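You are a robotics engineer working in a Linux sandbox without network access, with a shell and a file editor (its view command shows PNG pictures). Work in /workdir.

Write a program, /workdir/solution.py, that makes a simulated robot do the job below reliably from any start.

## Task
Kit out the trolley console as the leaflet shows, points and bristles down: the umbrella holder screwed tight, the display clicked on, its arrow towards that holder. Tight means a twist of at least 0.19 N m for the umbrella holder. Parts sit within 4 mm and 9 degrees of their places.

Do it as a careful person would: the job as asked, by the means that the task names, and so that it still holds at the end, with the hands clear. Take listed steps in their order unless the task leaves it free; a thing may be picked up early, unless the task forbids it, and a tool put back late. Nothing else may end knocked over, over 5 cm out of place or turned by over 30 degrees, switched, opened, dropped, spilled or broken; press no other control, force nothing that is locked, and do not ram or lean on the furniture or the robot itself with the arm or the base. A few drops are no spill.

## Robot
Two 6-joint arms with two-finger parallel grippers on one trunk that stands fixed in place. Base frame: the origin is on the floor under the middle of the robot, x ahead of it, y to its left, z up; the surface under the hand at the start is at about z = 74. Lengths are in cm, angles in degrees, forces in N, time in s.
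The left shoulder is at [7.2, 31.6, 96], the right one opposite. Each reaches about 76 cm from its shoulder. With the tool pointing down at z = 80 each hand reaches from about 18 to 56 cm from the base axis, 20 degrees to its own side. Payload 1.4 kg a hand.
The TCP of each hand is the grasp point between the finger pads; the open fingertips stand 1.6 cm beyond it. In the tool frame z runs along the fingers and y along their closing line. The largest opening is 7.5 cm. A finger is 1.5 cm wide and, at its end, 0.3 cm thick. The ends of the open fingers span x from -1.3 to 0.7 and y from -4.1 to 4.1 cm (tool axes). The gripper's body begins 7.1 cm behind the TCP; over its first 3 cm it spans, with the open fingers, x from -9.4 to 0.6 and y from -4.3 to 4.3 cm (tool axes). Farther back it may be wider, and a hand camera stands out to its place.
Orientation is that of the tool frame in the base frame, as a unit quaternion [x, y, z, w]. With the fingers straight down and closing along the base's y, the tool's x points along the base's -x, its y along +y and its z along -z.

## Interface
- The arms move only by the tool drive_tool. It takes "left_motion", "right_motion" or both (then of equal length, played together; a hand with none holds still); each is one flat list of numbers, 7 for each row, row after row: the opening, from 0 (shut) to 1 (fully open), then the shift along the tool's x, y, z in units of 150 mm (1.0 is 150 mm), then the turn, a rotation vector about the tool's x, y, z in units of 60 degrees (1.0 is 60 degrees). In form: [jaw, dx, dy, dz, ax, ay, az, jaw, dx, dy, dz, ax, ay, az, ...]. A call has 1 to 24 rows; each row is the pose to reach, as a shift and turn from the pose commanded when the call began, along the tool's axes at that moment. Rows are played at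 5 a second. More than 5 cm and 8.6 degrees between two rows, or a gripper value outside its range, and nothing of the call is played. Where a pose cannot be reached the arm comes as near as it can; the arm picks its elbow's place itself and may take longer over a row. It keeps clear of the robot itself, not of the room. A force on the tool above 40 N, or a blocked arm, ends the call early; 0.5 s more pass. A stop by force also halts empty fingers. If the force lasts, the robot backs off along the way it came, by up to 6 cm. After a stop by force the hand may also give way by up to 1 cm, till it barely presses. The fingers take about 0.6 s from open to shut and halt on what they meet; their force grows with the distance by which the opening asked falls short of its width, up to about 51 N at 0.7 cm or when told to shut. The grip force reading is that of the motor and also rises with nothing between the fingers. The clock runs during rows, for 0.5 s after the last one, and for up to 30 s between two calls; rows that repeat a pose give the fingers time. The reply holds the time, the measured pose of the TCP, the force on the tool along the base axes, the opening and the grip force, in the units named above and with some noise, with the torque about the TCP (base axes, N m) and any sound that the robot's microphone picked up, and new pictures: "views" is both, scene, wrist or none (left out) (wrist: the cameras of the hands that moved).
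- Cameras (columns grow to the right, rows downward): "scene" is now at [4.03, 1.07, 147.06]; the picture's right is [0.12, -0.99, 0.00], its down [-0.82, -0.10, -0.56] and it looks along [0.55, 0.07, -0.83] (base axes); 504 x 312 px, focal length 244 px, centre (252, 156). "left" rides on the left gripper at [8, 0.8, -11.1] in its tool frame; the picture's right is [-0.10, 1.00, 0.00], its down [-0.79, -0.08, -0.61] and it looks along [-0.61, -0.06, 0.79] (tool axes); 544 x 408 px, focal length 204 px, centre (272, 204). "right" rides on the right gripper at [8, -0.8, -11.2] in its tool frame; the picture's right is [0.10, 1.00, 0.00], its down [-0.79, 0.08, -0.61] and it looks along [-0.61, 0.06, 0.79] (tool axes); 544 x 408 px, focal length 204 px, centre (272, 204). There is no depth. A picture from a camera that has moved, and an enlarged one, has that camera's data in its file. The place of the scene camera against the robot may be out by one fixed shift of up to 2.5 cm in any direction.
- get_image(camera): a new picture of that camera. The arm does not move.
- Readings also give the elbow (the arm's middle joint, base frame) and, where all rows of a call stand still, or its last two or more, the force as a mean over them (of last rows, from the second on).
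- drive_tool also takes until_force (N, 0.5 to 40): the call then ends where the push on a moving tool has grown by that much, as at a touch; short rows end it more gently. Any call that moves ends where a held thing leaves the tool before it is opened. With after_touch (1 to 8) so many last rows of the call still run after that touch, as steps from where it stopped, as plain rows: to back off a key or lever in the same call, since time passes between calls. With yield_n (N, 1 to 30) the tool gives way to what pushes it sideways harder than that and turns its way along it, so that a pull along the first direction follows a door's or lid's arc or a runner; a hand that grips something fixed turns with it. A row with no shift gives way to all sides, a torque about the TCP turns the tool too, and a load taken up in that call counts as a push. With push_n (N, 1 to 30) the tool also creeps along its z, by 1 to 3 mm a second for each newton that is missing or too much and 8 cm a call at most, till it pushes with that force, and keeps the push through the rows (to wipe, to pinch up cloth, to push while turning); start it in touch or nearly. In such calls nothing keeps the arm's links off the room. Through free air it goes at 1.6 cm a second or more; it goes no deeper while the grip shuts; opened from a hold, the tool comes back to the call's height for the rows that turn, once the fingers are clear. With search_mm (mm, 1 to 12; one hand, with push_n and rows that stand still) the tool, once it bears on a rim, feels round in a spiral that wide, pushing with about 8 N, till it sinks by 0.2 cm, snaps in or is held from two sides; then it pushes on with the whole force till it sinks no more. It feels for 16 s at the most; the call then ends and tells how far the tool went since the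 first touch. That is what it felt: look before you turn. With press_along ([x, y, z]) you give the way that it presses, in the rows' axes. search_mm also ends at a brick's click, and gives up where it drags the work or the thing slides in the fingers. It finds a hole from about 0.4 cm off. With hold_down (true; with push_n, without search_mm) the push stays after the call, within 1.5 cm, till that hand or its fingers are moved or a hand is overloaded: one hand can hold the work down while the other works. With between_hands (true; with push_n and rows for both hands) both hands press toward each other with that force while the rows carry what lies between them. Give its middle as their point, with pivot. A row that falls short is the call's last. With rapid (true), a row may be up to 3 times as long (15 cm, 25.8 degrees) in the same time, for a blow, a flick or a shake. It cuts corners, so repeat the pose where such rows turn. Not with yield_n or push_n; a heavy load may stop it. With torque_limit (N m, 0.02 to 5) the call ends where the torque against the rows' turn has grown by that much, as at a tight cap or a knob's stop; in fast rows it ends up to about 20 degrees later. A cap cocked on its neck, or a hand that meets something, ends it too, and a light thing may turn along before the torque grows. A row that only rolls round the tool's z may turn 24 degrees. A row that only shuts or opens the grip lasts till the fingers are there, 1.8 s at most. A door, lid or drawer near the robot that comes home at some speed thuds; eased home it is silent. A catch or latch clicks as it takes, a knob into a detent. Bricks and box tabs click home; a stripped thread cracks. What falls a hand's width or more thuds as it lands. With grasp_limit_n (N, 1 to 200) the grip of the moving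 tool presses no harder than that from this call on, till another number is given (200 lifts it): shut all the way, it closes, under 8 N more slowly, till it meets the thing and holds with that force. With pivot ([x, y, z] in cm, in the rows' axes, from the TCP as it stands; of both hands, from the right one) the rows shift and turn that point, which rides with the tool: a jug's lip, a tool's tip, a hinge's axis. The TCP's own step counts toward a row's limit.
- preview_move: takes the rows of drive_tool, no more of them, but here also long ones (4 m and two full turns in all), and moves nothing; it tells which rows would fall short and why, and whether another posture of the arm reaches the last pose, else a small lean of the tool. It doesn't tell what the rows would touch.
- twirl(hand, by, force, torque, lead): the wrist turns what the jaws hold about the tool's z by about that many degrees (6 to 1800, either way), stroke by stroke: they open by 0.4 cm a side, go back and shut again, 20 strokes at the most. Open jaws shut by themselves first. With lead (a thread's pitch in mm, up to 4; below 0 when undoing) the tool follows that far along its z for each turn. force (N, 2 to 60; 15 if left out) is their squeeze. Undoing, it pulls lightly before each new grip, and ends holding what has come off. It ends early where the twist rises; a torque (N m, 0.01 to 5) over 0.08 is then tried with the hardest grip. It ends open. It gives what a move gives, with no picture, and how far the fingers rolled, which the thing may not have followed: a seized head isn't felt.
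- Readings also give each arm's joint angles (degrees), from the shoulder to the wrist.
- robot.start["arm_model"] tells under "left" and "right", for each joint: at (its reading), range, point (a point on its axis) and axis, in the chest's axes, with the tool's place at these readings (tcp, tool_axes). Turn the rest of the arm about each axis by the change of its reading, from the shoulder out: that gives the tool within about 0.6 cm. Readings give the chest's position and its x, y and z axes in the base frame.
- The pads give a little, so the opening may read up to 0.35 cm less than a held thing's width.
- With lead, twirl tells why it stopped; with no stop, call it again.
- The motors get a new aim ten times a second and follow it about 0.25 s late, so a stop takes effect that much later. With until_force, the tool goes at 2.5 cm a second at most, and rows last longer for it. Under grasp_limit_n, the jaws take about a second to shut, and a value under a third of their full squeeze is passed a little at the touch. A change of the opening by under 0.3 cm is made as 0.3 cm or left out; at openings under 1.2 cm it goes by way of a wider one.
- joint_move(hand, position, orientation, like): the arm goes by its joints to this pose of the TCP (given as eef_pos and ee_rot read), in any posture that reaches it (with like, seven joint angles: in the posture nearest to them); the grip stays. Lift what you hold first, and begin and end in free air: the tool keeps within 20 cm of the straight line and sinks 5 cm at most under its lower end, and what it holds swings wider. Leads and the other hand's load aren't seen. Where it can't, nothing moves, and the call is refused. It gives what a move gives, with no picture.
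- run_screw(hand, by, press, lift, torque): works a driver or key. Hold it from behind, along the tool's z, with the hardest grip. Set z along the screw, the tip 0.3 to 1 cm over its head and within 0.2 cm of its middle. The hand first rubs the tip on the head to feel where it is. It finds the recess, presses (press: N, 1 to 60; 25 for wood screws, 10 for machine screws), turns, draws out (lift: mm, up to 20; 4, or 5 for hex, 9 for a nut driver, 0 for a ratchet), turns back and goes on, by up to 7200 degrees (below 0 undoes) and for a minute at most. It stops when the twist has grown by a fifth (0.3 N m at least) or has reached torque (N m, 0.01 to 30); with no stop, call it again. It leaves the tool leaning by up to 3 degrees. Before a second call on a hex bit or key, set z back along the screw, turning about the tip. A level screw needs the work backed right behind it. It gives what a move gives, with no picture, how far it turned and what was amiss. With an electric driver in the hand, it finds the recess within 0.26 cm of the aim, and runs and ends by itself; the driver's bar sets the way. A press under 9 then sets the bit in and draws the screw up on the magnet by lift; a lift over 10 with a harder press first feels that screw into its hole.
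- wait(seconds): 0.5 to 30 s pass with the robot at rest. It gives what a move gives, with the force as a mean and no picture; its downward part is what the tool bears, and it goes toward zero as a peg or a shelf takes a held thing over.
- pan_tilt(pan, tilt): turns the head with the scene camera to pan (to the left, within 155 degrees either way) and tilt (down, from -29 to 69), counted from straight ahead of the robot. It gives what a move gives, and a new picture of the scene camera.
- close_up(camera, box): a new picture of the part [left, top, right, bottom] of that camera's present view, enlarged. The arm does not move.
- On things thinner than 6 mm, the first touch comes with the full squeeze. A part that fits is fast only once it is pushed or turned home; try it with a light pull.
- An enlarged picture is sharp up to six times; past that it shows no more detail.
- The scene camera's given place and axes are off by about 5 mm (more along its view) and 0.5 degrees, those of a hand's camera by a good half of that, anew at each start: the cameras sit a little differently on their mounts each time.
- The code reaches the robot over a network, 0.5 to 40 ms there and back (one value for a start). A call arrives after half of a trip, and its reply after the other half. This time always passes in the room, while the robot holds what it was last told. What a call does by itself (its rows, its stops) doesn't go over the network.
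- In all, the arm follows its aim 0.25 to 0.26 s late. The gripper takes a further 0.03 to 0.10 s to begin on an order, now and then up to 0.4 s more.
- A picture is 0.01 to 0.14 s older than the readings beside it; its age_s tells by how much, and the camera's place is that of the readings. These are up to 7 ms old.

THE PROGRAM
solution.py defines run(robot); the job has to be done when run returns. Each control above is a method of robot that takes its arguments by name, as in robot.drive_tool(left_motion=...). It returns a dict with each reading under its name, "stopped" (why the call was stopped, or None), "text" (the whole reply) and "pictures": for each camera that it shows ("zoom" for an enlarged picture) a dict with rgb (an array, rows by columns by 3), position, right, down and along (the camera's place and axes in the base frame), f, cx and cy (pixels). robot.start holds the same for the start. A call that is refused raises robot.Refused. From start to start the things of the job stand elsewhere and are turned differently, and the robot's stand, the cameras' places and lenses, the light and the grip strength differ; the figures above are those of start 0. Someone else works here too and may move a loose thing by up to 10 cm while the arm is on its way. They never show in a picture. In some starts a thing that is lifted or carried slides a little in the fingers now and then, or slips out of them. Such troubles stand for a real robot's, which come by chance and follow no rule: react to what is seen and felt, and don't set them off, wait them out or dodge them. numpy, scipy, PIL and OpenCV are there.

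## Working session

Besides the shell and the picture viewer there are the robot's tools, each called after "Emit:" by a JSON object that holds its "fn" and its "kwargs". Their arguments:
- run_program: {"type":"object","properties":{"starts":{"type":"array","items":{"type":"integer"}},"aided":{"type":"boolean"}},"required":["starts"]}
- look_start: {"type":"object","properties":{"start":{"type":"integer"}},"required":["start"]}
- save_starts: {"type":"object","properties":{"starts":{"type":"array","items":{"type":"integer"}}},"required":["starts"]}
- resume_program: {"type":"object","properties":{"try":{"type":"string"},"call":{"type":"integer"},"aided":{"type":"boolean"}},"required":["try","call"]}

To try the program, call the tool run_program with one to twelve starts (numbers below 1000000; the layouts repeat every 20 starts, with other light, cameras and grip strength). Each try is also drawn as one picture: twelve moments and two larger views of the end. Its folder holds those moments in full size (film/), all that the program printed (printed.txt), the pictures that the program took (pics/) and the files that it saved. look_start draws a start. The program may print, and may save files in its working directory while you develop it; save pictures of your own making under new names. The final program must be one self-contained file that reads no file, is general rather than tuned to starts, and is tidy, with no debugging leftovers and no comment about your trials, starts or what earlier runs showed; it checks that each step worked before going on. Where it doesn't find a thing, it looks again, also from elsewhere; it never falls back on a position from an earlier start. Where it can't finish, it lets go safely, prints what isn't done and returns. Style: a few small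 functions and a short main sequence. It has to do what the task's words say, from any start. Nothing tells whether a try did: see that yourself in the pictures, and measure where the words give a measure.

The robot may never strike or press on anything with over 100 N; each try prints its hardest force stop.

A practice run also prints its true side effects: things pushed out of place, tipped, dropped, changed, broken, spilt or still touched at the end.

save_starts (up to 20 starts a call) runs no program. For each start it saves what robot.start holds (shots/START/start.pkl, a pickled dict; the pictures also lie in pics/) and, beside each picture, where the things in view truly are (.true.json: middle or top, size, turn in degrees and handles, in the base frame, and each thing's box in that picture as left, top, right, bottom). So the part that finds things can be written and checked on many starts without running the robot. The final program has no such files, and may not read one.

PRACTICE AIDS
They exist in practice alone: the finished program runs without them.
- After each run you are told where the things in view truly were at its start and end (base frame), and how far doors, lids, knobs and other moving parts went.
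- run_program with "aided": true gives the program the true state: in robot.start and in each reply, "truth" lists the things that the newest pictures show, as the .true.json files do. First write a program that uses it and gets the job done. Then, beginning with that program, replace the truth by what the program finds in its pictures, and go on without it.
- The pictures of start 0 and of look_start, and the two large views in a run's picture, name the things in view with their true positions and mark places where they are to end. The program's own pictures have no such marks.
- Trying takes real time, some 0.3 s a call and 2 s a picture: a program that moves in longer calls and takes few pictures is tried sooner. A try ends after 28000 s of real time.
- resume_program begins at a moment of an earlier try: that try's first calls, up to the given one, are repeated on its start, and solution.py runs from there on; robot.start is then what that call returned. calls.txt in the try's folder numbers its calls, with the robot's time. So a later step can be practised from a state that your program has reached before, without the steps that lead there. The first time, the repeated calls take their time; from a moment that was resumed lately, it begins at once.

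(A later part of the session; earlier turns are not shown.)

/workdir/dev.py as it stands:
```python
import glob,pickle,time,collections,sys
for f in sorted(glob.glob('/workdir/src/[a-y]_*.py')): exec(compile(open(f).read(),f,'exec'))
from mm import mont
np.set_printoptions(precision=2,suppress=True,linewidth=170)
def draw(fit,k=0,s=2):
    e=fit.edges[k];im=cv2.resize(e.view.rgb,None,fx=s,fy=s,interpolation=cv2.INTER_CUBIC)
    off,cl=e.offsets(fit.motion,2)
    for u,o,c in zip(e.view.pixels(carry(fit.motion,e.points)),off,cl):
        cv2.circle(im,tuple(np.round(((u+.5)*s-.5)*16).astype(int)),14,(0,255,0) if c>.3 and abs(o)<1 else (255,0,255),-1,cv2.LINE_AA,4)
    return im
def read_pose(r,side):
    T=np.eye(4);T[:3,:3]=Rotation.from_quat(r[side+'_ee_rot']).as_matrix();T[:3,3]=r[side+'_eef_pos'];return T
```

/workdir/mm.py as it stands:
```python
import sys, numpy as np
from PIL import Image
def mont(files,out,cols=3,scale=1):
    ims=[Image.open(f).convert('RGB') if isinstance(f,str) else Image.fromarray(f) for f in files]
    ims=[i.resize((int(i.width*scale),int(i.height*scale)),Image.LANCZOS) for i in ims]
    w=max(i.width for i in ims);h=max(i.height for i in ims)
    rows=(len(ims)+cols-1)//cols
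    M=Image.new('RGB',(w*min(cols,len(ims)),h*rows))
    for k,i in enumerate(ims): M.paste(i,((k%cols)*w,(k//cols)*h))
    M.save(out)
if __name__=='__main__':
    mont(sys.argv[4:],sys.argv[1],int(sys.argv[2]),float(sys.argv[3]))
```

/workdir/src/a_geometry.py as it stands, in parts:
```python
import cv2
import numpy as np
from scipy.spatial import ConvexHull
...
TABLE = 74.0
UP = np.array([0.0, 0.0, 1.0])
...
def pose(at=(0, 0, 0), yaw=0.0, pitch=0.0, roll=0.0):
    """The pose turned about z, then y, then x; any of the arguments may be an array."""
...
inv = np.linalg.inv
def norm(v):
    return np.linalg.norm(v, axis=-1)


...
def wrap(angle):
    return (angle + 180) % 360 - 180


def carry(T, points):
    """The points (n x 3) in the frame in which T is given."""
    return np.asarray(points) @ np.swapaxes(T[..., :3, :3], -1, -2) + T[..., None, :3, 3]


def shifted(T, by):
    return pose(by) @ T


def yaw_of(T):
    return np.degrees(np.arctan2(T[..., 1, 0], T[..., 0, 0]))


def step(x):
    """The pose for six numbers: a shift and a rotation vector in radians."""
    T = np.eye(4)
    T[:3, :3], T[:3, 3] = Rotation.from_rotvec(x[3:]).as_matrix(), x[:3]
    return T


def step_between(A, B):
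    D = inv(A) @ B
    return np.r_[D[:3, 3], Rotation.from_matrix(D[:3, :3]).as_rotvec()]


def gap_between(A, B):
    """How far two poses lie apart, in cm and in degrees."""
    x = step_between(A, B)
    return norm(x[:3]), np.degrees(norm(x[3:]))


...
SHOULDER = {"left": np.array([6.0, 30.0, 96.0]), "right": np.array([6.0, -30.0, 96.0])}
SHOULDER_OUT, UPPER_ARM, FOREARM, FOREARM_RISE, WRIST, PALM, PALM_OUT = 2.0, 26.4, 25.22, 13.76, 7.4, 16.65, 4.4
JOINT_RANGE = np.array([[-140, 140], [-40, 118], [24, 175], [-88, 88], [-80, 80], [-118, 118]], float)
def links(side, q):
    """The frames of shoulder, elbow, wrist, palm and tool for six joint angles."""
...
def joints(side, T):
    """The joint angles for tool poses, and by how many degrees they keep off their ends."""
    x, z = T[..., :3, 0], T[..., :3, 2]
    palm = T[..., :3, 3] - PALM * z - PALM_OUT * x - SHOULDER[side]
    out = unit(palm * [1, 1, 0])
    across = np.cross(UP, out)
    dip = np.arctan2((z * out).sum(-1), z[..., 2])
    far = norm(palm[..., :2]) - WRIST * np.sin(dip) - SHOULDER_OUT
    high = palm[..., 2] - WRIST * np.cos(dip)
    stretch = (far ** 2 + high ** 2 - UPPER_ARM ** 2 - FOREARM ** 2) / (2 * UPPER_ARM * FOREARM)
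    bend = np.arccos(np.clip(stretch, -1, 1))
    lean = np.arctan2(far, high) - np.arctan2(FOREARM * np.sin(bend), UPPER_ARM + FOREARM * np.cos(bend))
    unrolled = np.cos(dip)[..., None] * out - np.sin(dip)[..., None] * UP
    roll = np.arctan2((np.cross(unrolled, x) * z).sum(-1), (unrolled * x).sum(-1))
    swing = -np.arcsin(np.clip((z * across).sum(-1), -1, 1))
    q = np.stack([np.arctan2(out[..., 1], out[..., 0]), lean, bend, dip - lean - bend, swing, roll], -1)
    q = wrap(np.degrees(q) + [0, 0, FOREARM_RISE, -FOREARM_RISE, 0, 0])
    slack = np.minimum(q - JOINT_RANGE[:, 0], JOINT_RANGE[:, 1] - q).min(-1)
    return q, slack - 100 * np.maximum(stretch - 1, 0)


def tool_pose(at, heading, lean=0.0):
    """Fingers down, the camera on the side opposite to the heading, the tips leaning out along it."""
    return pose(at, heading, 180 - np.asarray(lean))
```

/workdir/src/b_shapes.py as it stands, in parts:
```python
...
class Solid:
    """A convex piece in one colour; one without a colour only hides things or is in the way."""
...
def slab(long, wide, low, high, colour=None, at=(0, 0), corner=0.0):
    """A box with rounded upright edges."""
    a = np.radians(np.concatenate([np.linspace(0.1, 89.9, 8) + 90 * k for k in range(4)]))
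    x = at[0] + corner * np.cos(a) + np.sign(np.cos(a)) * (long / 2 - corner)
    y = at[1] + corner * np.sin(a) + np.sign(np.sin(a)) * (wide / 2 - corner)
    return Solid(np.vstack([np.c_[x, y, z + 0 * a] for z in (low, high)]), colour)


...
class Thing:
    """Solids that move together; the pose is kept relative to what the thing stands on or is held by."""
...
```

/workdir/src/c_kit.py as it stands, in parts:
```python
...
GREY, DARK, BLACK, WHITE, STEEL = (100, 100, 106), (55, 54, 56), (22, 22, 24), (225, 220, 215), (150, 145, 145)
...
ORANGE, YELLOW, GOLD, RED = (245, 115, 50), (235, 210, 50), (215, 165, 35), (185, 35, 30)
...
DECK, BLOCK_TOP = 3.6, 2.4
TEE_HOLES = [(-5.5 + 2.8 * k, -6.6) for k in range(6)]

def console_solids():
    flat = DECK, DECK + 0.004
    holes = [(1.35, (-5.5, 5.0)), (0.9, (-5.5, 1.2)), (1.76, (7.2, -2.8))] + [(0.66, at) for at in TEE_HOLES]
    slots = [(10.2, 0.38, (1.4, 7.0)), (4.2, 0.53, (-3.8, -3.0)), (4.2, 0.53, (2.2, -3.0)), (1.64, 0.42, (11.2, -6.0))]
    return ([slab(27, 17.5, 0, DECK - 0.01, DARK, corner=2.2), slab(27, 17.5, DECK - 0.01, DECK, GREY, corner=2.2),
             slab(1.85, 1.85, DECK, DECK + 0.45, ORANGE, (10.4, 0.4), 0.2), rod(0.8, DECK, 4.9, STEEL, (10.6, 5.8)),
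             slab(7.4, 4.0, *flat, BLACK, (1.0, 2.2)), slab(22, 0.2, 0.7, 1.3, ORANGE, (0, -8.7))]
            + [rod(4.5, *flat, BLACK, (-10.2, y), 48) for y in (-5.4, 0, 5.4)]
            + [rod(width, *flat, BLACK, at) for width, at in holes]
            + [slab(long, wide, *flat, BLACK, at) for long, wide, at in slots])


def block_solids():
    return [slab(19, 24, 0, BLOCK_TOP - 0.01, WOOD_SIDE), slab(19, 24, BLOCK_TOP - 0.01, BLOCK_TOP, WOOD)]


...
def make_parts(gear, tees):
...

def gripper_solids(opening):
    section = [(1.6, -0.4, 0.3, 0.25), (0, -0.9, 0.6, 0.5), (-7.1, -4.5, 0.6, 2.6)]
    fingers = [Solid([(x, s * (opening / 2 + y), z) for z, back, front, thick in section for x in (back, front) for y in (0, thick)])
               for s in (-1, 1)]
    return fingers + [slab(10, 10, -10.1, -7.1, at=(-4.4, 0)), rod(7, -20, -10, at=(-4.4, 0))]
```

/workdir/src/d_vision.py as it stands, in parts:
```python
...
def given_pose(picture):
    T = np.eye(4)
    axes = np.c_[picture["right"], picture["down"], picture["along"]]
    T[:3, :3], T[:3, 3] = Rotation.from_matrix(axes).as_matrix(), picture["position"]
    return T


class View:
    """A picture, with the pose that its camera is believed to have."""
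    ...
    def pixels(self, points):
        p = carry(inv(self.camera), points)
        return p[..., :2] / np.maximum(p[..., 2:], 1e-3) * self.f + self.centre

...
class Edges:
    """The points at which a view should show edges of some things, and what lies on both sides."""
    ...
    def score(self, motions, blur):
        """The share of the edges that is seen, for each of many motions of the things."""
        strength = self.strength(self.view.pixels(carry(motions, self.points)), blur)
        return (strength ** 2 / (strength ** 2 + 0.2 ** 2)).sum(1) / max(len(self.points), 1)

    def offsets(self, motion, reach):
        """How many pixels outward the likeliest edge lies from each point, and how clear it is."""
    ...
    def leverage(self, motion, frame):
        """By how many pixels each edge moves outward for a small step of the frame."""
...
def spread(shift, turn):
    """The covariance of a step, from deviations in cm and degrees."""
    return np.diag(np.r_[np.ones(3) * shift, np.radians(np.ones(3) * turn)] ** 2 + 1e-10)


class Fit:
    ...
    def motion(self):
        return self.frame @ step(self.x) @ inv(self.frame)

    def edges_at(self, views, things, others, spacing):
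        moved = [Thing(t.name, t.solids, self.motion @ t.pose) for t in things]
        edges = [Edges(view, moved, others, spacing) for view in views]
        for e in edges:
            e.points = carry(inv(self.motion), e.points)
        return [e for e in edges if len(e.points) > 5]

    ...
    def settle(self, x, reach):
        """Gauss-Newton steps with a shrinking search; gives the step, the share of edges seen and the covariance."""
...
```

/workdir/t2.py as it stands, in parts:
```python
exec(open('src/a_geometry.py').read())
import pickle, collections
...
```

View /workdir/pics/a.png

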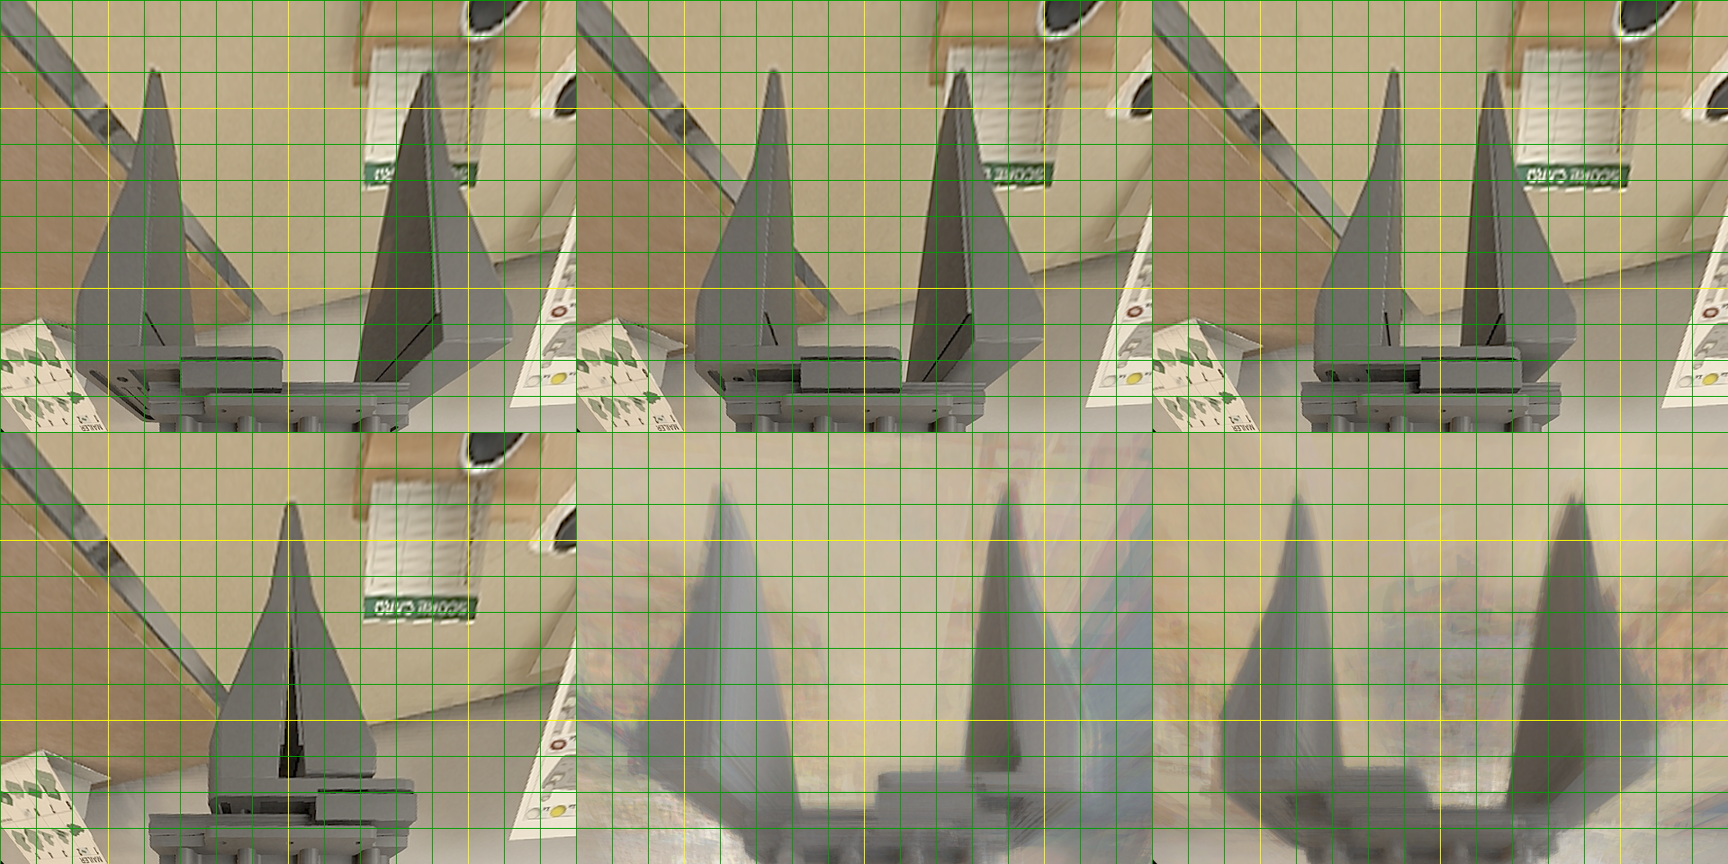

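```bash
cd /workdir && cat > refine.py <<'E'
from dev import *
def sd(view,T,solids,idx,u):
    out=np.zeros(len(u))
    for k in set(idx):
        h=ConvexHull(view.pixels(carry(T,solids[k].points)),qhull_options='QJ').equations
        out[idx==k]=(u[idx==k]@h[:,:2].T+h[:,2]).max(1)
    return out
def refine(shape,p0,obs,reaches=(6,4,3,2,2),prior=.3):
    """obs: dicts views, pose, others, doubt, frame(optional, local), arg"""
    names=list(p0);p=np.array([p0[n] for n in names],float);start=p.copy()
    mk=lambda p,a: shape(*a,**dict(zip(names,p)))
    for it,reach in enumerate(reaches):
        N=np.eye(len(p))/prior**2;g=-(p-start)/prior**2;seen=[];cache={}
        for o in obs:
            a=o.get('arg',())
            if a not in cache: cache[a]=(mk(p,a),[mk(p+.01*e,a) for e in np.eye(len(p))])
            S,Sd=cache[a]
            frame=o['pose']@o.get('frame',np.eye(4))
            if it==0 or 'fit' not in o: f=o['fit']=Fit(o['views'],[Thing('x',S,o['pose'])],o['others'],frame,o['doubt'])
            else:
                f=o['fit'];f.edges=f.edges_at(o['views'],[Thing('x',S,o['pose'])],o['others'],3.)
                if f.edges: f.x,f.seen,f.doubt=f.settle(f.x,3)
            seen.append(f.seen)
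            if not f.edges: continue
            T=f.motion@o['pose'];ids=[id(s) for s in S];A=[];B=[];r=[];w=[]
            for e in f.edges:
                off,cl=e.offsets(f.motion,reach);u=e.view.pixels(carry(f.motion,e.points));idx=np.array([ids.index(i) for i in e.solid])
                d0=sd(e.view,T,S,idx,u)
                A.append(np.stack([-(sd(e.view,T,s,idx,u)-d0)/.01 for s in Sd],1));B.append(e.leverage(f.motion,f.frame@step(f.x)));r.append(off);w.append(cl/(1+(off/(reach/2))**2)**2/8)
            A,B,r,w=map(np.concatenate,(A,B,r,w))
            BB=inv(B.T*w@B+f.trust);AB=A.T*w@B
            N+=A.T*w@A-AB@BB@AB.T;g+=A.T*w@r-AB@BB@(B.T*w@r-f.trust@f.x)
        if it<len(reaches)-1: p=p+1.2*np.linalg.solve(N,g)
        print(round(np.mean(seen),3),end=' ')
    print(', '.join(f'{n}={v:.3f}' for n,v in zip(names,p)));print('sd',np.sqrt(np.diag(inv(N))))
    return dict(zip(names,p))
E
cat > t8.py <<'E'
from refine import *
def g(opening,tip=1.5,yt=.14,it=0,zk=-1.3,yk=.6,zs=-5.1,ys=2.28,ib=.33,xt=-.6,xk=-2.95,xs=-6.4):
    inner=lambda z: it+(ib-it)*(1.5-z)/7.8
    cuts=[(tip,xt,yt),(zk,xk,yk),(zs,xs,ys),(-6.3,-9.4,ys)]
    return [Solid([(x,s*(opening/2+y),z) for z,back,thick in pair for x in (back,.6) for y in (inner(z),thick)],DARK if k<2 else None) for s in (-1,1) for k,pair in enumerate(zip(cuts,cuts[1:]))]+[slab(10,8.6,-9,-6.3,at=(-4.4,0))]
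obs=[]
def add(r,side):
    p=r['pictures'][side];T=read_pose(r,side);C=given_pose(p)
    obs.append(dict(views=[View(p,C)],pose=T,others=[],frame=inv(T)@C,doubt=spread([.3,.3,.55],.3),arg=(r[side+'_gripper_width'],)))
for s in range(20):
    r=pickle.load(open(f'shots/{s}/start.pkl','rb'))
    for side in SHOULDER: add(r,side)
for n,r in pickle.load(open('runs/007_start7/log.pkl','rb')):
    if n.startswith('wrist'): add(r,n.split()[1])
p=refine(g,dict(tip=1.5,yt=.14,it=0,zk=-1.3,yk=.6,zs=-5.1,ys=2.28,ib=.33,xt=-.6,xk=-2.95,xs=-6.4),obs)
print(np.array([[*o['fit'].x[:3],o['fit'].seen] for o in obs]).reshape(-1,16))
mont([draw(obs[i]['fit'])[300:700,200:900] for i in (0,3,5,42,43,47)],'pics/a.png',3,.8)
E
python3 t8.py
```

```text
0.724 0.786 0.788 0.786 0.785 tip=1.311, yt=0.277, it=-0.032, zk=-0.902, yk=0.586, zs=-5.278, ys=2.371, ib=0.287, xt=-0.585, xk=-2.680, xs=-6.123
sd [0.08 0.03 0.03 0.08 0.03 0.25 0.11 0.06 0.08 0.08 0.23]
[[-0.22  0.04  0.52  0.88  0.08  0.15  0.32  0.83 -0.22 -0.07 -0.31  0.88 -0.24 -0.07  0.14  0.9 ]
 [ 0.11 -0.14  0.19  0.81  0.04 -0.1   0.01  0.9   0.06  0.13  0.12  0.65 -0.07 -0.02  0.07  0.9 ]
 [ 0.11 -0.18 -0.04  0.84 -0.06 -0.17 -0.33  0.86 -0.08 -0.09 -0.09  0.44 -0.09  0.19 -0.57  0.84]
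 [ 0.14 -0.36 -0.29  0.85 -0.04 -0.33  0.52  0.88 -0.12 -0.04 -0.11  0.73  0.07  0.15  0.    0.9 ]
 [ 0.01  0.07 -0.75  0.77  0.04  0.   -0.61  0.9   0.15 -0.14 -0.15  0.78 -0.1  -0.3  -0.56  0.89]
 [ 0.05  0.02  0.1   0.79 -0.09 -0.19  0.21  0.93  0.2   0.26 -0.18  0.74 -0.19 -0.03  0.3   0.83]
 [-0.02 -0.    0.19  0.72 -0.09  0.14  0.27  0.8   0.12 -0.09 -0.44  0.71  0.07 -0.13 -0.03  0.75]
 [ 0.01 -0.13  0.14  0.69 -0.23 -0.18  0.53  0.83 -0.01 -0.12 -0.32  0.76 -0.12  0.39  0.22  0.88]
 [ 0.14 -0.13 -0.53  0.72  0.01  0.02 -0.2   0.8  -0.02  0.09 -0.    0.44 -0.    0.22  0.47  0.77]
 [ 0.01  0.1   0.06  0.41  0.28 -0.19 -0.04  0.74  0.02  0.01 -0.35  0.81 -0.17  0.04  0.28  0.91]
 [ 0.09  0.14  0.    0.88  0.09  0.14 -0.    0.85  0.09  0.15 -0.07  0.83  0.09  0.27  0.08  0.87]
 [-0.13 -0.05 -0.01  0.62 -0.16 -0.03 -0.04  0.62 -0.16 -0.02 -0.03  0.72 -0.17  0.12  0.04  0.83]]
```

View /workdir/pics/a.png

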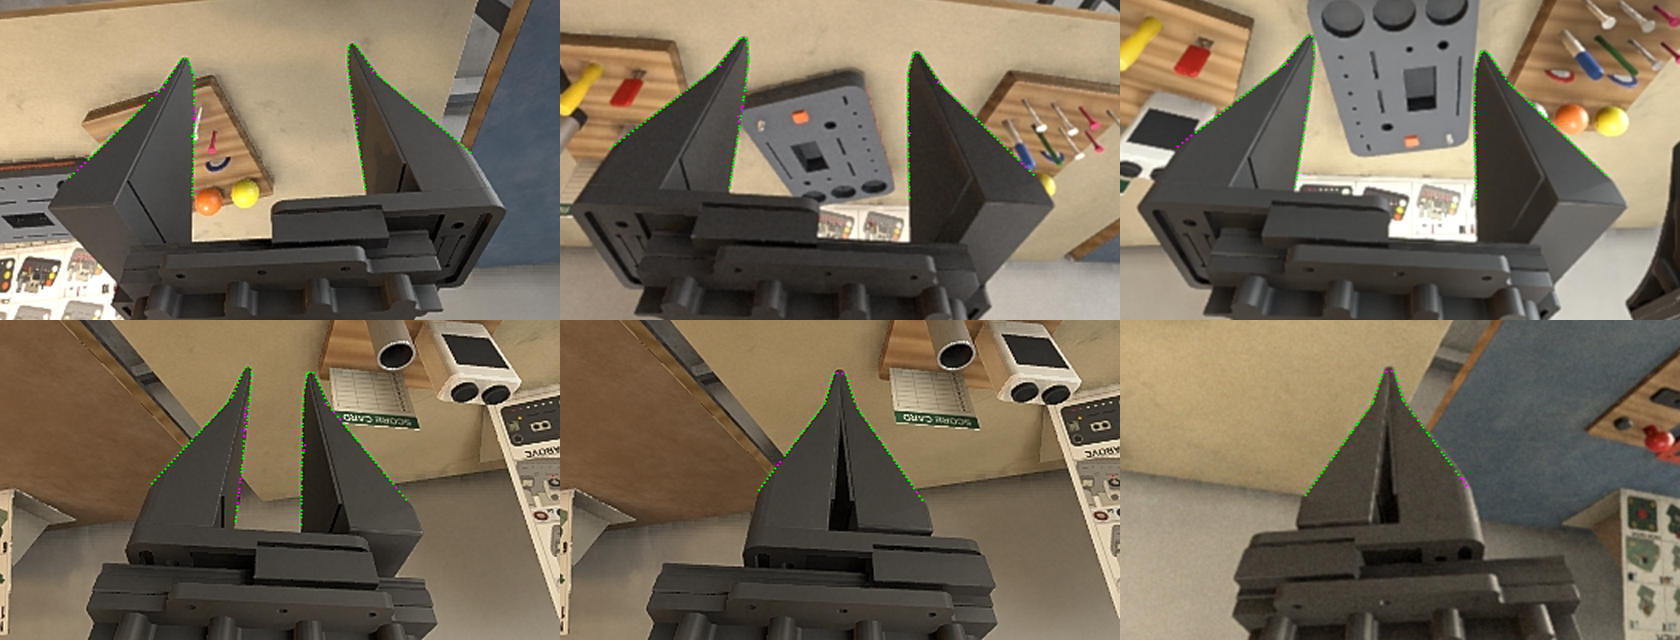

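```bash
cd /workdir && cat > t9.py <<'E'
from refine import *
F=pickle.load(open('fits.pkl','rb'))
pics=[]
for s in range(10):
    B,log=pickle.load(open(f'runs/006_start{s}/log.pkl','rb'))
    pics+=[r['pictures'][n.split()[0]] for n,r in log[4:]]
def scene(f):
    con,gear,tees=Thing('c',console_solids(),f['bases'][0]),Thing('g',block_solids(),f['bases'][1]),Thing('t',block_solids(),f['bases'][2])
    return con,gear,tees,make_parts(gear,tees),Thing('g',gripper_solids(7.5),f['Ct']@inv(f['C'])@f['T'])
def con(W=17.5,low=0,cr=2.2,cw=1.85,ch=.45,cx=10.4,cy=.4,sx=10.6,sy=5.8,fl=7.4,fw=4,fx=1,fy=2.2,bw=4.5,bx=-10.2,by=5.4,pw=1.35,px=-5.5,py=5,qw=.9,qy=1.2,gw=1.76,gx=7.2,gy=-2.8,tw=.66,tx=-5.5,ts=2.8,ty=-6.6,kl=10.2,kw=.38,kx=1.4,ky=7,hl=4.2,hw=.53,h1=-3.8,h2=2.2,hy=-3,ol=1.64,ow=.42,ox=11.2,oy=-6):
    flat = DECK, DECK + 0.004
    holes = [(pw, (px, py)), (qw, (px, qy)), (gw, (gx,gy))] + [(tw, (tx+ts*k,ty)) for k in range(6)]
    slots = [(kl,kw, (kx,ky)), (hl,hw, (h1,hy)), (hl,hw, (h2,hy)), (ol,ow, (ox,oy))]
    return ([slab(27, W, low, DECK - 0.01, DARK, corner=cr), slab(27, W, DECK - 0.01, DECK, GREY, corner=cr),
             slab(cw,cw, DECK, DECK + ch, ORANGE, (cx,cy), 0.1), rod(0.8, DECK, 4.9, STEEL, (sx,sy)),
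             slab(fl,fw, *flat, BLACK, (fx,fy))]
            + [rod(bw, *flat, BLACK, (bx, y), 48) for y in (-by, 0, by)]
            + [rod(width, *flat, BLACK, at) for width, at in holes]
            + [slab(long, wide, *flat, BLACK, at) for long, wide, at in slots])
import inspect
defaults=lambda fn:{k:v.default for k,v in inspect.signature(fn).parameters.items() if v.default is not inspect._empty}
if __name__=='__main__':
  obs=[]
  for f,p in list(zip(F,pics))[::4]:
    if 'console' in f['n']:
        c,g,t,parts,gr=scene(f)
        obs.append(dict(views=[View(p,f['Ct'])],pose=c.pose,others=[g,t,*parts,gr],doubt=spread(.3,.7)))
  refine(con,defaults(con),obs,prior=.1)
  mont([cv2.resize(o['views'][0].rgb,None,fx=3,fy=3,interpolation=2)[:600,300:1300] for o in obs[:2]],'pics/a.png',2,.9)
E
python3 - <<'E'
import re
s=open('/workdir/src/c_kit.py').read()
s=s[:s.index('def gripper_solids')]+'''def gripper_solids(opening):
    cuts = [(1.35, -0.6, 0.26), (-0.9, -2.7, 0.59), (-5.25, -6.15, 2.36), (-6.3, -9.4, 2.36)]
    fingers = [Solid([(x, s * (opening / 2 + y), z) for z, back, thick in cuts[k:k + 2]
                      for x in (back, 0.6) for y in (0.03 - 0.04 * z, thick)], DARK if k < 2 else None)
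               for s in (-1, 1) for k in range(3)]
    return fingers + [slab(10, 8.6, -9, -6.3, at=(-4.4, 0)), rod(6.5, -20, -9, at=(-4.4, 0), sides=8),
                      slab(11, 3, -13.8, -11.2, at=(4.5, 0))]
'''
open('/workdir/src/c_kit.py','w').write(s)
E
time python3 t9.py
```

```text
0.804 0.829 0.837 0.839 0.839 W=17.561, low=0.469, cr=2.221, cw=1.779, ch=0.557, cx=10.414, cy=0.387, sx=10.626, sy=5.834, fl=7.357, fw=3.940, fx=1.001, fy=2.200, bw=4.421, bx=-10.219, by=5.405, pw=1.263, px=-5.516, py=5.004, qw=0.810, qy=1.198, gw=1.671, gx=7.209, gy=-2.812, tw=0.573, tx=-5.515, ts=2.805, ty=-6.611, kl=10.202, kw=0.383, kx=1.410, ky=7.003, hl=4.146, hw=0.502, h1=-3.813, h2=2.199, hy=-3.009, ol=1.635, ow=0.448, ox=11.215, oy=-6.019
sd [0.02 0.03 0.03 0.03 0.04 0.02 0.02 0.02 0.03 0.03 0.02 0.02 0.01 0.01 0.01 0.01 0.03 0.02 0.03 0.04 0.03 0.03 0.02 0.02 0.02 0.03 0.01 0.02 0.07 0.02 0.04 0.01 0.05
 0.02 0.04 0.04 0.01 0.06 0.03 0.03 0.02]
real	0m26.783s
user	0m32.316s
sys	0m1.346s
```

View /workdir/pics/a.png

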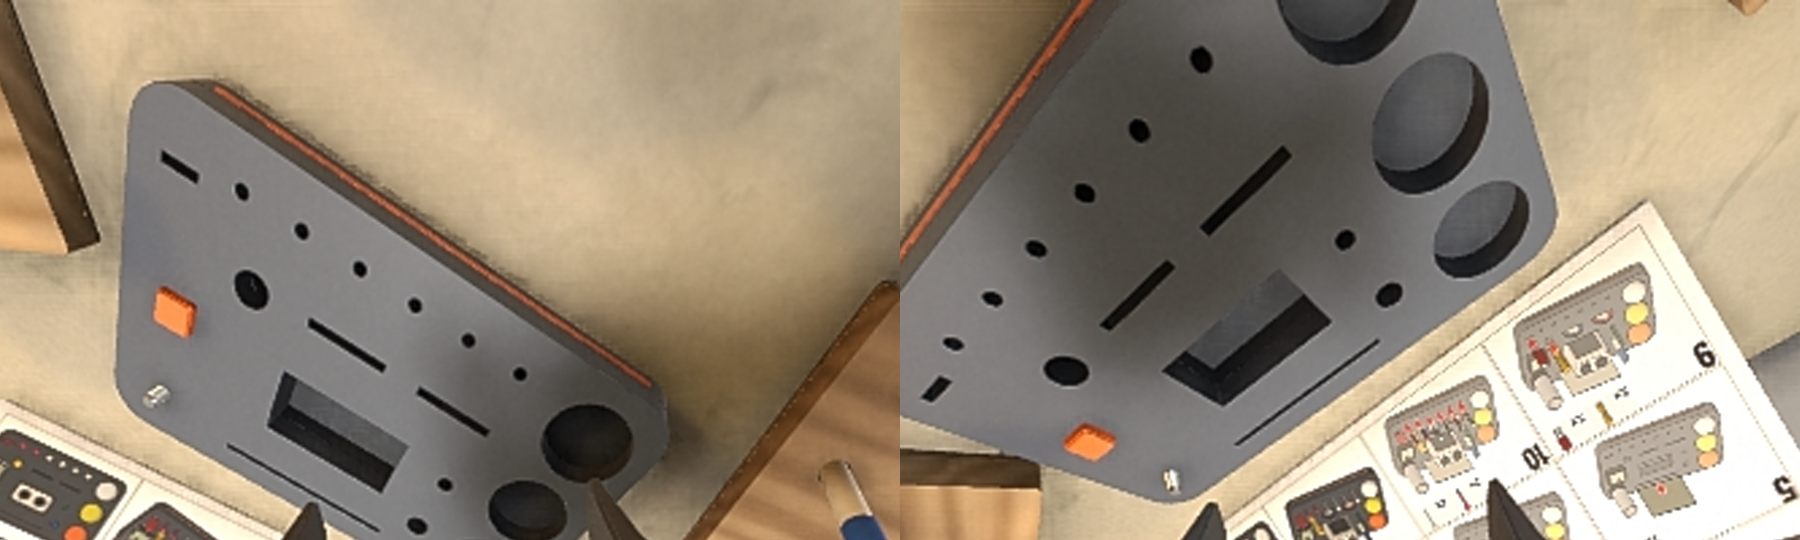

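```bash
cd /workdir && cat > t10.py <<'E'
from t9 import *
def con2(low=.45,st=4.9,sw=.8,s1=1,s2=1.4):
    return con(W=17.55,low=low,cw=1.78,ch=.55,fl=7.36,fw=3.95,bw=4.42,pw=1.26,qw=.82,gw=1.67,tw=.58,hl=4.15,hw=.5)[:3]+con(W=17.55,low=low,cw=1.78,ch=.55,fl=7.36,fw=3.95,bw=4.42,pw=1.26,qw=.82,gw=1.67,tw=.58,hl=4.15,hw=.5)[4:]+[rod(sw,DECK,st,STEEL,(10.6,5.8)),slab(22, 0.2,s1,s2, ORANGE, (0, -8.7))]
d=[];obs=[];ob2=[]
for f,p in list(zip(F,pics))[::2]:
        c,g,t,parts,gr=scene(f);c.solids=con2();v=View(p,f['Ct'])
        a=Fit([v],[c],[g,t,*parts,gr],c.pose,spread(.5,1))
        if 'console' in f['n']: obs.append(dict(views=[v],pose=c.pose,others=[g,t,*parts,gr],doubt=spread(.3,.7)))
        for b in (g,t):
            k=Fit([v],[b],[c,*parts,gr],b.pose,spread(.5,1))
            if k.count>200: ob2.append(dict(views=[v],pose=b.pose,others=[c,*parts,gr],doubt=spread(.3,.7)))
            if k.count>200 and a.count>300:
                m=(c.pose[:3,3]+b.pose[:3,3])/2;d.append((carry(a.motion,[m])-carry(k.motion,[m]))[0,2])
print(len(d),np.median(d),np.std(d))
refine(con2,defaults(con2),obs,prior=.3)
def blk(l=19,low=0): return [slab(l, 24, low, BLOCK_TOP - 0.01, WOOD_SIDE), slab(l, 24, BLOCK_TOP - 0.01, BLOCK_TOP, WOOD)]
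refine(blk,defaults(blk),ob2)
E
python3 t10.py; ls start0/pics pics
```

```text
14 -0.004296209177297783 0.0779781918283277
0.845 0.847 0.846 0.846 0.847 low=0.520, st=4.835, sw=0.719, s1=1.137, s2=1.399
sd [0.02 0.05 0.03 0.02 0.3 ]
0.744 0.745 0.748 0.746 0.748 l=18.994, low=0.049
sd [0.06 0.03]
pics:
a.png
b.png
m0.png
m1.png

start0/pics:
000_left.json
000_left.png
000_right.json
000_right.png
000_scene.json
000_scene.png
```

```bash
cd /workdir && cat > t6.py <<'E'
from dev import *
F=pickle.load(open('fits.pkl','rb'))
for s,side in ((8,'right'),(2,'right'),(7,'right')):
    D=[f for f in F if f['s']==s and f['side']==side]
    X=inv(D[0]['T'])@D[0]['C'];print(s,side)
    for f in D[::2]:
        a=f['Ct']@inv(X);q=np.delete(f['r'][side+'_joint angles'],2)-[0,0,0,0,90,0]
        print(q,'IKread-q',(joints(side,f['T'])[0]-q).round(1),'IKtrue-q',(joints(side,a)[0]-q).round(1))
E
python3 t6.py
```

```text
8 right
[ 28.4  48.9  43.6  64.1  -4.2 -41.9] IKread-q [ 0.   0.1 -0.3  0.2  0.   0.1] IKtrue-q [ -1.8   7.1 -10.5  11.1  -1.1  -0.7]
[47.5 29.3 80.9 52.9 26.2 71.1] IKread-q [ 0.  -0.1  0.1  0.  -0.1 -0.1] IKtrue-q [-4.1  4.4 -4.   5.1 -2.3 -4.7]
[34.9 54.2 40.6 57.2  4.  36.5] IKread-q [ 0.   0.  -0.1  0.1  0.  -0.1] IKtrue-q [ -2.7   8.2 -12.9  12.4  -1.7  -1.3]
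[25.7 34.1 72.4 52.9 -3.2 57.4] IKread-q [-0.   0.1 -0.3  0.2  0.1  0. ] IKtrue-q [-2.7  6.9 -8.2  8.7 -1.5 -2.3]
[32.1 47.1 53.3 50.6  3.7 19.9] IKread-q [-0.  -0.   0.1 -0.1  0.1 -0.1] IKtrue-q [ -2.5   7.7 -11.3  11.3  -1.9  -1.9]
[15.1 29.7 69.4 69.6 18.6 29.2] IKread-q [ 0.  -0.1  0.  -0.1  0.   0.1] IKtrue-q [-2.1  7.3 -8.9  8.3 -1.2 -1.4]
[-11.5  16.7  93.2  52.8 -15.3 -29.6] IKread-q [-0.  -0.  -0.   0.  -0.   0.1] IKtrue-q [ 0.6  7.1 -7.6  7.4 -0.7  0.6]
2 right
[ 38.7  44.7  55.2  66.7 -21.   -5.7] IKread-q [ 0.   0.1 -0.2  0.1 -0.1 -0. ] IKtrue-q [ 1.4 -4.6  7.5 -8.8  0.7  3.3]
[44.1 37.6 61.4 71.8 21.6 67.3] IKread-q [ 0.1 -0.1  0.1 -0.   0.  -0. ] IKtrue-q [ 1.9 -5.8  8.7 -7.9  0.3  4.3]
[ 37.2  43.3  58.3  61.9 -24.  -54.2] IKread-q [-0.1  0.1 -0.1  0.1 -0.  -0.1] IKtrue-q [ 1.1 -4.6  7.2 -8.4  0.7  3.5]
[ 26.6  36.4  65.2  71.1 -18.3 -75. ] IKread-q [-0.1  0.  -0.1 -0.  -0.  -0. ] IKtrue-q [ 0.7 -4.5  6.1 -7.2  0.4  3. ]
[ 56.2  14.9 101.1  48.3  27.   74.4] IKread-q [ 0.1 -0.1  0.1 -0.   0.1  0.1] IKtrue-q [ 3.2 -3.7  4.  -4.5  0.9  5.5]
[  2.9   6.4 104.4  53.   -8.3 -55.8] IKread-q [-0.  -0.   0.1 -0.  -0.1  0.1] IKtrue-q [-0.2 -4.8  3.8 -4.5  0.2  2.2]
[ -6.6  18.2  92.   56.  -25.9 -36.3] IKread-q [ 0.   0.  -0.1  0.1  0.   0. ] IKtrue-q [-0.7 -4.5  4.5 -5.3  0.1  1.6]
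7 right
[32.5 48.9 51.9 52.7 12.3 18. ] IKread-q [ 0.  -0.   0.  -0.1  0.  -0. ] IKtrue-q [ 0.8 -0.9  2.2 -1.6  1.4  0.2]
[21.1 48.2 52.7 56.8  6.6  7.4] IKread-q [ 0.  -0.2  0.3 -0.1 -0.   0. ] IKtrue-q [ 0.3 -0.9  1.9 -1.2  1.2  0.1]
[ 22.5  37.1  67.1  53.4   0.8 -18.5] IKread-q [-0.1  0.  -0.   0.1 -0.  -0. ] IKtrue-q [ 0.3 -0.8  1.7 -1.3  1.4  0.1]
[30.3 42.1 66.1 39.7  5.6 35.9] IKread-q [ 0.   0.1 -0.1  0.  -0.   0.1] IKtrue-q [ 0.7 -0.7  1.7 -1.4  1.6  0.2]
[ 16.8  39.1  67.2  47.1 -11.   12.8] IKread-q [-0.1 -0.1  0.1 -0.  -0.1  0.1] IKtrue-q [ 0.2 -0.7  1.5 -1.1  1.4  0. ]
[  7.1  45.7  51.   74.1  14.7 -38. ] IKread-q [ 0.   0.  -0.2  0.2  0.   0.1] IKtrue-q [-0.  -0.7  1.3 -1.1  0.9 -0.1]
[ 6.3 42.9 46.6 76.9 23.2 54. ] IKread-q [-0.   0.1 -0.1  0.2  0.  -0. ] IKtrue-q [ 0.1 -0.6  1.1 -0.7  0.3 -0. ]
```

```bash
cd /workdir && python3 - <<'E'
s=open('src/a_geometry.py').read()
s=s.replace('''    """The joint angles for tool poses, and by how many degrees they keep off their ends."""''','''    """The joint angles for tool poses, and how far each pose lies beyond the stretched arm."""''')
s=s.replace('''    q = wrap(np.degrees(q) + [0, 0, FOREARM_RISE, -FOREARM_RISE, 0, 0])
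    slack = np.minimum(q - JOINT_RANGE[:, 0], JOINT_RANGE[:, 1] - q).min(-1)
    return q, slack - 100 * np.maximum(stretch - 1, 0)
''','''    return wrap(np.degrees(q) + [0, 0, FOREARM_RISE, -FOREARM_RISE, 0, 0]), np.maximum(stretch - 1, 0)
''')
s=s.replace('import cv2\n','from functools import lru_cache\n\nimport cv2\n')
s=s.replace('''def step(x):''','''def upright(T, height):
    return pose([T[0, 3], T[1, 3], height], yaw_of(T))


def step(x):''')
open('src/a_geometry.py','w').write(s)
s=open('src/c_kit.py').read()
a=s.index('def console_solids');b=s.index('def block_solids')
s=s[:a]+'''def console_solids():
    flat = DECK, DECK + 0.004
    holes = [(1.26, (-5.5, 5.0)), (0.83, (-5.5, 1.2)), (1.67, (7.2, -2.8))] + [(0.6, at) for at in TEE_HOLES]
    slots = [(10.18, 0.35, (1.4, 7.0)), (4.15, 0.5, (-3.8, -3.0)), (4.15, 0.5, (2.2, -3.0)), (1.62, 0.42, (11.2, -6.0)),
             (7.36, 3.95, (1.0, 2.2))]
    return ([slab(27, 17.55, 0.5, DECK - 0.01, DARK, corner=2.2), slab(27, 17.55, DECK - 0.01, DECK, GREY, corner=2.2),
             slab(1.78, 1.78, DECK, DECK + 0.55, ORANGE, (10.4, 0.4), 0.1), rod(0.72, DECK, 4.85, STEEL, (10.6, 5.8))]
            + [rod(4.43, *flat, BLACK, (-10.2, y), 48) for y in (-5.4, 0, 5.4)]
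            + [rod(width, *flat, BLACK, at) for width, at in holes]
            + [slab(long, wide, *flat, BLACK, at) for long, wide, at in slots])


'''+s[b:]
s=s.replace('def gripper_solids','@lru_cache\ndef gripper_solids')
open('src/c_kit.py','w').write(s)
E
cat > src/e_arm.py <<'E'


# ---------------------------------------------------------------- an arm that learns how its readings err

class Trouble(Exception):
    """A step did not work."""


class Arm:
    """Moves in true poses. Its errors are six joint offsets, a shift of the arm, and a rest that holds nearby."""

    NEARBY = spread(0.25, 0.4)

    def __init__(self, robot, side):
        self.robot, self.side, self.jaw, self.held = robot, side, 7.5, None
        self.errors = np.zeros(15)
        self.doubt = np.diag(np.r_[0.6, 1.2, 3, 4.5, 1.8, 2.2, 1.2, 1.2, 1.2, np.zeros(6)] ** 2)
        self.doubt[9:, 9:] = self.NEARBY
        self.hand = Thing("hand", [])
        self.limbs = [Thing("limb", [rod(8, -3, long + 3, sides=8)]) for long in (UPPER_ARM, FOREARM, WRIST)]
        self.take(robot.start)
        self.command, self.seen_at = self.read, self.pose
        self.given_mount = self.mount = inv(self.read) @ given_pose(robot.start["pictures"][side])
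        outward = 1 if side == "left" else -1
        self.rest_pose = tool_pose([22, 50 * outward, 100], 50 * outward, 15)

    def take(self, reply):
        self.reply = reply
        self.force, self.moment = (np.array(reply[f"{self.side}_{name}"]) for name in ("force", "moment"))
        self.opening = reply[self.side + "_gripper_width"]
        self.hand.solids = gripper_solids(round(self.opening, 1))
        self.read = pose(reply[self.side + "_eef_pos"])
        self.read[:3, :3] = Rotation.from_quat(reply[self.side + "_ee_rot"]).as_matrix()
        self.refresh()

    def refresh(self):
        for thing, T in zip([*self.limbs, self.hand], self.frames(joints(self.side, self.read)[0])):
            thing.pose = T

    @property
    def pose(self):
        return self.hand.pose

    @property
    def aim(self):
        return self.frames(joints(self.side, self.command)[0])[-1]

    def shift(self, errors):
        middle = np.array([0, 20, 85, 75, 0, 0])
        tools = links(self.side, [middle, middle + errors[:6]])[-1]
        return errors[6:9] + tools[0, :3, 3] - tools[1, :3, 3]

    def frames(self, q, errors=None):
        """The true frames of shoulder, elbow, wrist and tool at these readings of the joints."""
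        errors = self.errors if errors is None else errors
        shoulder, elbow, wrist, _, tool = shifted(np.array(links(self.side, q + errors[:6])), self.shift(errors))
        return shoulder, elbow, wrist, tool @ step(errors[9:])

    def angles(self, T):
        """The joint readings for true tool poses, and by how many degrees they keep off their ends."""
        true, beyond = joints(self.side, shifted(T @ inv(step(self.errors[9:])), -self.shift(self.errors)))
        q = true - self.errors[:6]
        return q, np.minimum(q - JOINT_RANGE[:, 0], JOINT_RANGE[:, 1] - q).min(-1) - 100 * beyond

    def see(self, picture):
        """A view from a picture of the hand's camera, which also tells the latest readings."""
        self.read = given_pose(picture) @ inv(self.given_mount)
        self.refresh()
        return View(picture, self.pose @ self.mount)

    def expect(self):
        """The covariance of the true tool pose here, and how that pose changes with the errors."""
        far, turn = gap_between(self.seen_at, self.pose)
        kept = np.r_[np.ones(9), np.full(6, np.exp(-far / 15 - turn / 60))]
        self.errors, self.doubt = self.errors * kept, self.doubt * np.outer(kept, kept)
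        self.doubt[9:, 9:] += self.NEARBY * (1.2 - kept[-1] ** 2)
        self.refresh()
        self.seen_at, q = self.pose, joints(self.side, self.read)[0]
        change = np.array([step_between(self.pose, self.frames(q, self.errors + e / 1e3)[-1]) * 1e3 for e in np.eye(15)]).T
        return change @ self.doubt @ change.T, change

    def learn(self, fit, doubt, change):
        """A Kalman update from a fit of standing things: they seem to have moved against the tool's error."""
        gain = self.doubt @ change.T @ inv(doubt)
        true = inv(fit.motion) @ self.pose
        self.doubt = self.doubt - gain @ (doubt - fit.doubt) @ gain.T
        for _ in range(3):
            self.errors = self.errors + gain @ step_between(self.pose, true)
            self.refresh()

    def drive(self, poses, **how):
        """Play true tool poses as rows; tells why they were stopped, if they were."""
        commands = links(self.side, self.angles(np.array(poses))[0])[-1]
        for first in range(0, len(commands), 24):
            chunk = commands[first:first + 24]
            steps = np.array([step_between(self.command, T) for T in chunk])
            rows = np.c_[np.full(len(chunk), self.jaw / 7.5), steps[:, :3] / 15, np.degrees(steps[:, 3:]) / 60]
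            self.take(self.robot.drive_tool(**{self.side + "_motion": rows.round(5).ravel().tolist()}, **how))
            self.command = self.read if self.reply["stopped"] else chunk[-1]
            if self.reply["stopped"]:
                break
        return self.reply["stopped"]

    def move(self, goal, speed=8.0, rest=0, **how):
        """A straight move at so many cm a second."""
        return self.drive(line(self.aim, goal, speed / 5) + [goal] * rest, **how)

    def correct(self, goal, **how):
        """A move in free air that also makes up for how far the tool stands off its aim."""
        self.command = self.read
        return self.move(goal, **how)

    def open(self, width, **how):
        self.jaw = float(np.clip(width, 0, 7.5))
        self.drive([self.aim] * 3, **how)


def line(start, goal, spacing):
    """Poses on the straight way from one pose to another."""
    far, turn = gap_between(start, goal)
    count = int(max(far / spacing, turn / min(7, 4 * spacing))) + 1
    return [start @ step(step_between(start, goal) * k / count) for k in range(1, count + 1)]
E
cat > src/f_bench.py <<'E'


# ---------------------------------------------------------------- where things are

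FLAT = np.array([1, 1, 0])


class Bench:
    """The things on the table as last seen, the arms and the cameras."""

    def __init__(self, robot):
        self.robot = robot
        self.left, self.right = self.arms = Arm(robot, "left"), Arm(robot, "right")
        self.console = Thing("console", console_solids())
        self.gear_block, self.tee_block = Thing("gear block", block_solids()), Thing("tee block", block_solids())
        self.bases = [self.console, self.gear_block, self.tee_block]
        self.parts = make_parts(self.gear_block, self.tee_block)
        self.overview = None

    def group(self, base):
        return [base] + [part for part in self.parts if part.parent is base]

    def besides(self, things):
        known = [thing for base in self.bases if base.local is not None for thing in self.group(base)]
        known += [part for part in self.parts if part.parent not in self.bases]
        known += [thing for arm in self.arms for thing in (arm.hand, *arm.limbs)]
        return [thing for thing in known if thing not in things]

    def enlarged(self, camera, whole, point, radius):
        """A new picture of what lies within a radius of a point."""
        depth = carry(inv(whole.camera), [point])[0, 2]
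        half = whole.size * np.clip(radius * whole.f / depth / whole.size[1], 1 / 12, 1 / 2)
        middle = np.clip(whole.pixels([point])[0], half, whole.size - half)
        return self.robot.close_up(camera=camera, box=np.r_[middle - half, middle + half].tolist())["pictures"]["zoom"]

    def from_above(self, point=None, radius=17.0):
        if point is None:
            return View(self.robot.get_image(camera="scene")["pictures"]["scene"], self.overview.camera)
        return View(self.enlarged("scene", self.overview, point, radius), self.overview.camera)

    def follow(self, base, view, shift=1.0, turn=3.0):
        """Fit a base, with what stands on it, near where it was; tells how well it is seen."""
        things = self.group(base)
        fit = Fit([view], things, self.besides(things), base.pose, spread(shift * FLAT + self.height_doubt * UP, turn * UP))
        if fit.seen > 0.45:
            base.pose = fit.motion @ base.pose
        return fit.seen

    def search(self, base, view):
        """Find a base anywhere on the table."""
        found = []
        for guess in likely_poses(view, base, self.group(base), pose([0, 0, TABLE]), 1.5, 10):
            base.pose = guess
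            found.append((self.follow(base, view, 1.2, 5), base.pose))
        for _, guess in sorted(found, key=lambda f: -f[0])[:4]:
            near, sides = self.from_above(guess[:3, 3] + 3 * UP), []
            for turn in (0, 180):
                base.pose = guess @ pose(yaw=turn)
                sides.append((self.follow(base, near), base.pose))
            seen, base.pose = max(sides, key=lambda f: f[0])
            print(base.name, np.round([f[0] for f in found], 2), np.round([f[0] for f in sides], 2))  #D
            if seen > 0.55:
                return near
        raise Trouble(f"the {base.name} is not to be seen")

    def survey(self, pan, tilt):
        """Find the console and the blocks, and set the scene camera right by them."""
        picture = self.robot.pan_tilt(pan=pan, tilt=tilt)["pictures"]["scene"]
        self.overview = View(picture, given_pose(picture))
        self.height_doubt = 1.5
        views = [self.search(base, self.overview) for base in self.bases]
        lift = TABLE - np.mean([base.pose[2, 3] for base in self.bases])
        camera, self.height_doubt = shifted(self.overview.camera, lift * UP), 0.0
        for base in self.bases:
            base.pose = upright(base.pose, TABLE)
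        for _ in range(3):
            for view, base in zip(views, self.bases):
                view.camera = self.overview.camera = camera
                self.follow(base, view, 0.3, 1)
            things = [thing for base in self.bases for thing in self.group(base)]
            fit = Fit(views, things, self.besides(things), self.console.pose, spread(0.3, 0.5))
            camera = inv(fit.motion) @ camera
            print(lift, fit.seen, fit.x * [1, 1, 1, 57, 57, 57])  #D
        self.views = views  #D


def likely_poses(view, thing, things, lying, spacing, turn, count=6):
    """The few places and turns on the table at which the most edges of a thing are seen."""
    shifts = np.mgrid[-32:32:spacing, -56:56:spacing, 0:1].reshape(3, -1).T
    poses, scores = [], []
    for yaw in range(0, 360, turn):
        thing.pose = pose([52, 0, 0], yaw) @ lying
        scores.append(Edges(view, things, []).score(pose(shifts), 1.5))
        poses.append(pose(shifts) @ thing.pose)
    poses, scores, best = np.concatenate(poses), np.concatenate(scores), []
    for _ in range(count):
        best.append(poses[scores.argmax()])
        scores[(norm(poses[:, :3, 3] - best[-1][:3, 3]) < 3 * spacing) & (abs(wrap(yaw_of(poses) - yaw_of(best[-1]))) < 25)] = 0
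    return best
E
cat > build.py <<'E'
import glob,sys
src=''.join(open(f).read() for f in sorted(glob.glob('/workdir/src/[a-y]_*.py')))
if len(sys.argv)>1 and sys.argv[1]=='final':
    src=''.join(l for l in src.splitlines(True) if not l.rstrip().endswith('#D'))
else:
    src+=open('/workdir/src/debug.py').read()
    for f in sys.argv[1:]: src+=open(f).read()
open('/workdir/solution.py','w').write(src);compile(src,'s','exec');print(src.count('\n'),'lines')
E
cat > src/debug.py <<'E'

import pickle, time, traceback
np.set_printoptions(precision=2,suppress=True,linewidth=200)
E
cat > src/exp1.py <<'E'
def run(robot):
    b=Bench(robot)
    for a in b.arms:
        q=np.linspace(a.angles(a.pose)[0],a.angles(a.rest_pose)[0],24)
        print(a.drive(a.frames(q)[-1]),gap_between(a.pose,a.rest_pose))
    t=time.time()
    try: b.survey(0,56)
    except Trouble as e: print(e)
    print(time.time()-t)
    pickle.dump(dict(bases=[x.pose for x in b.bases],over=dict(rgb=b.overview.rgb,f=b.overview.f,cx=b.overview.centre[0]+.5,cy=b.overview.centre[1]+.5),cam=b.overview.camera),open('log.pkl','wb'))
    for x in b.bases: print(x.pose[:3,3],yaw_of(x.pose))
E
python3 build.py src/exp1.py
```

```text
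728 lines
```

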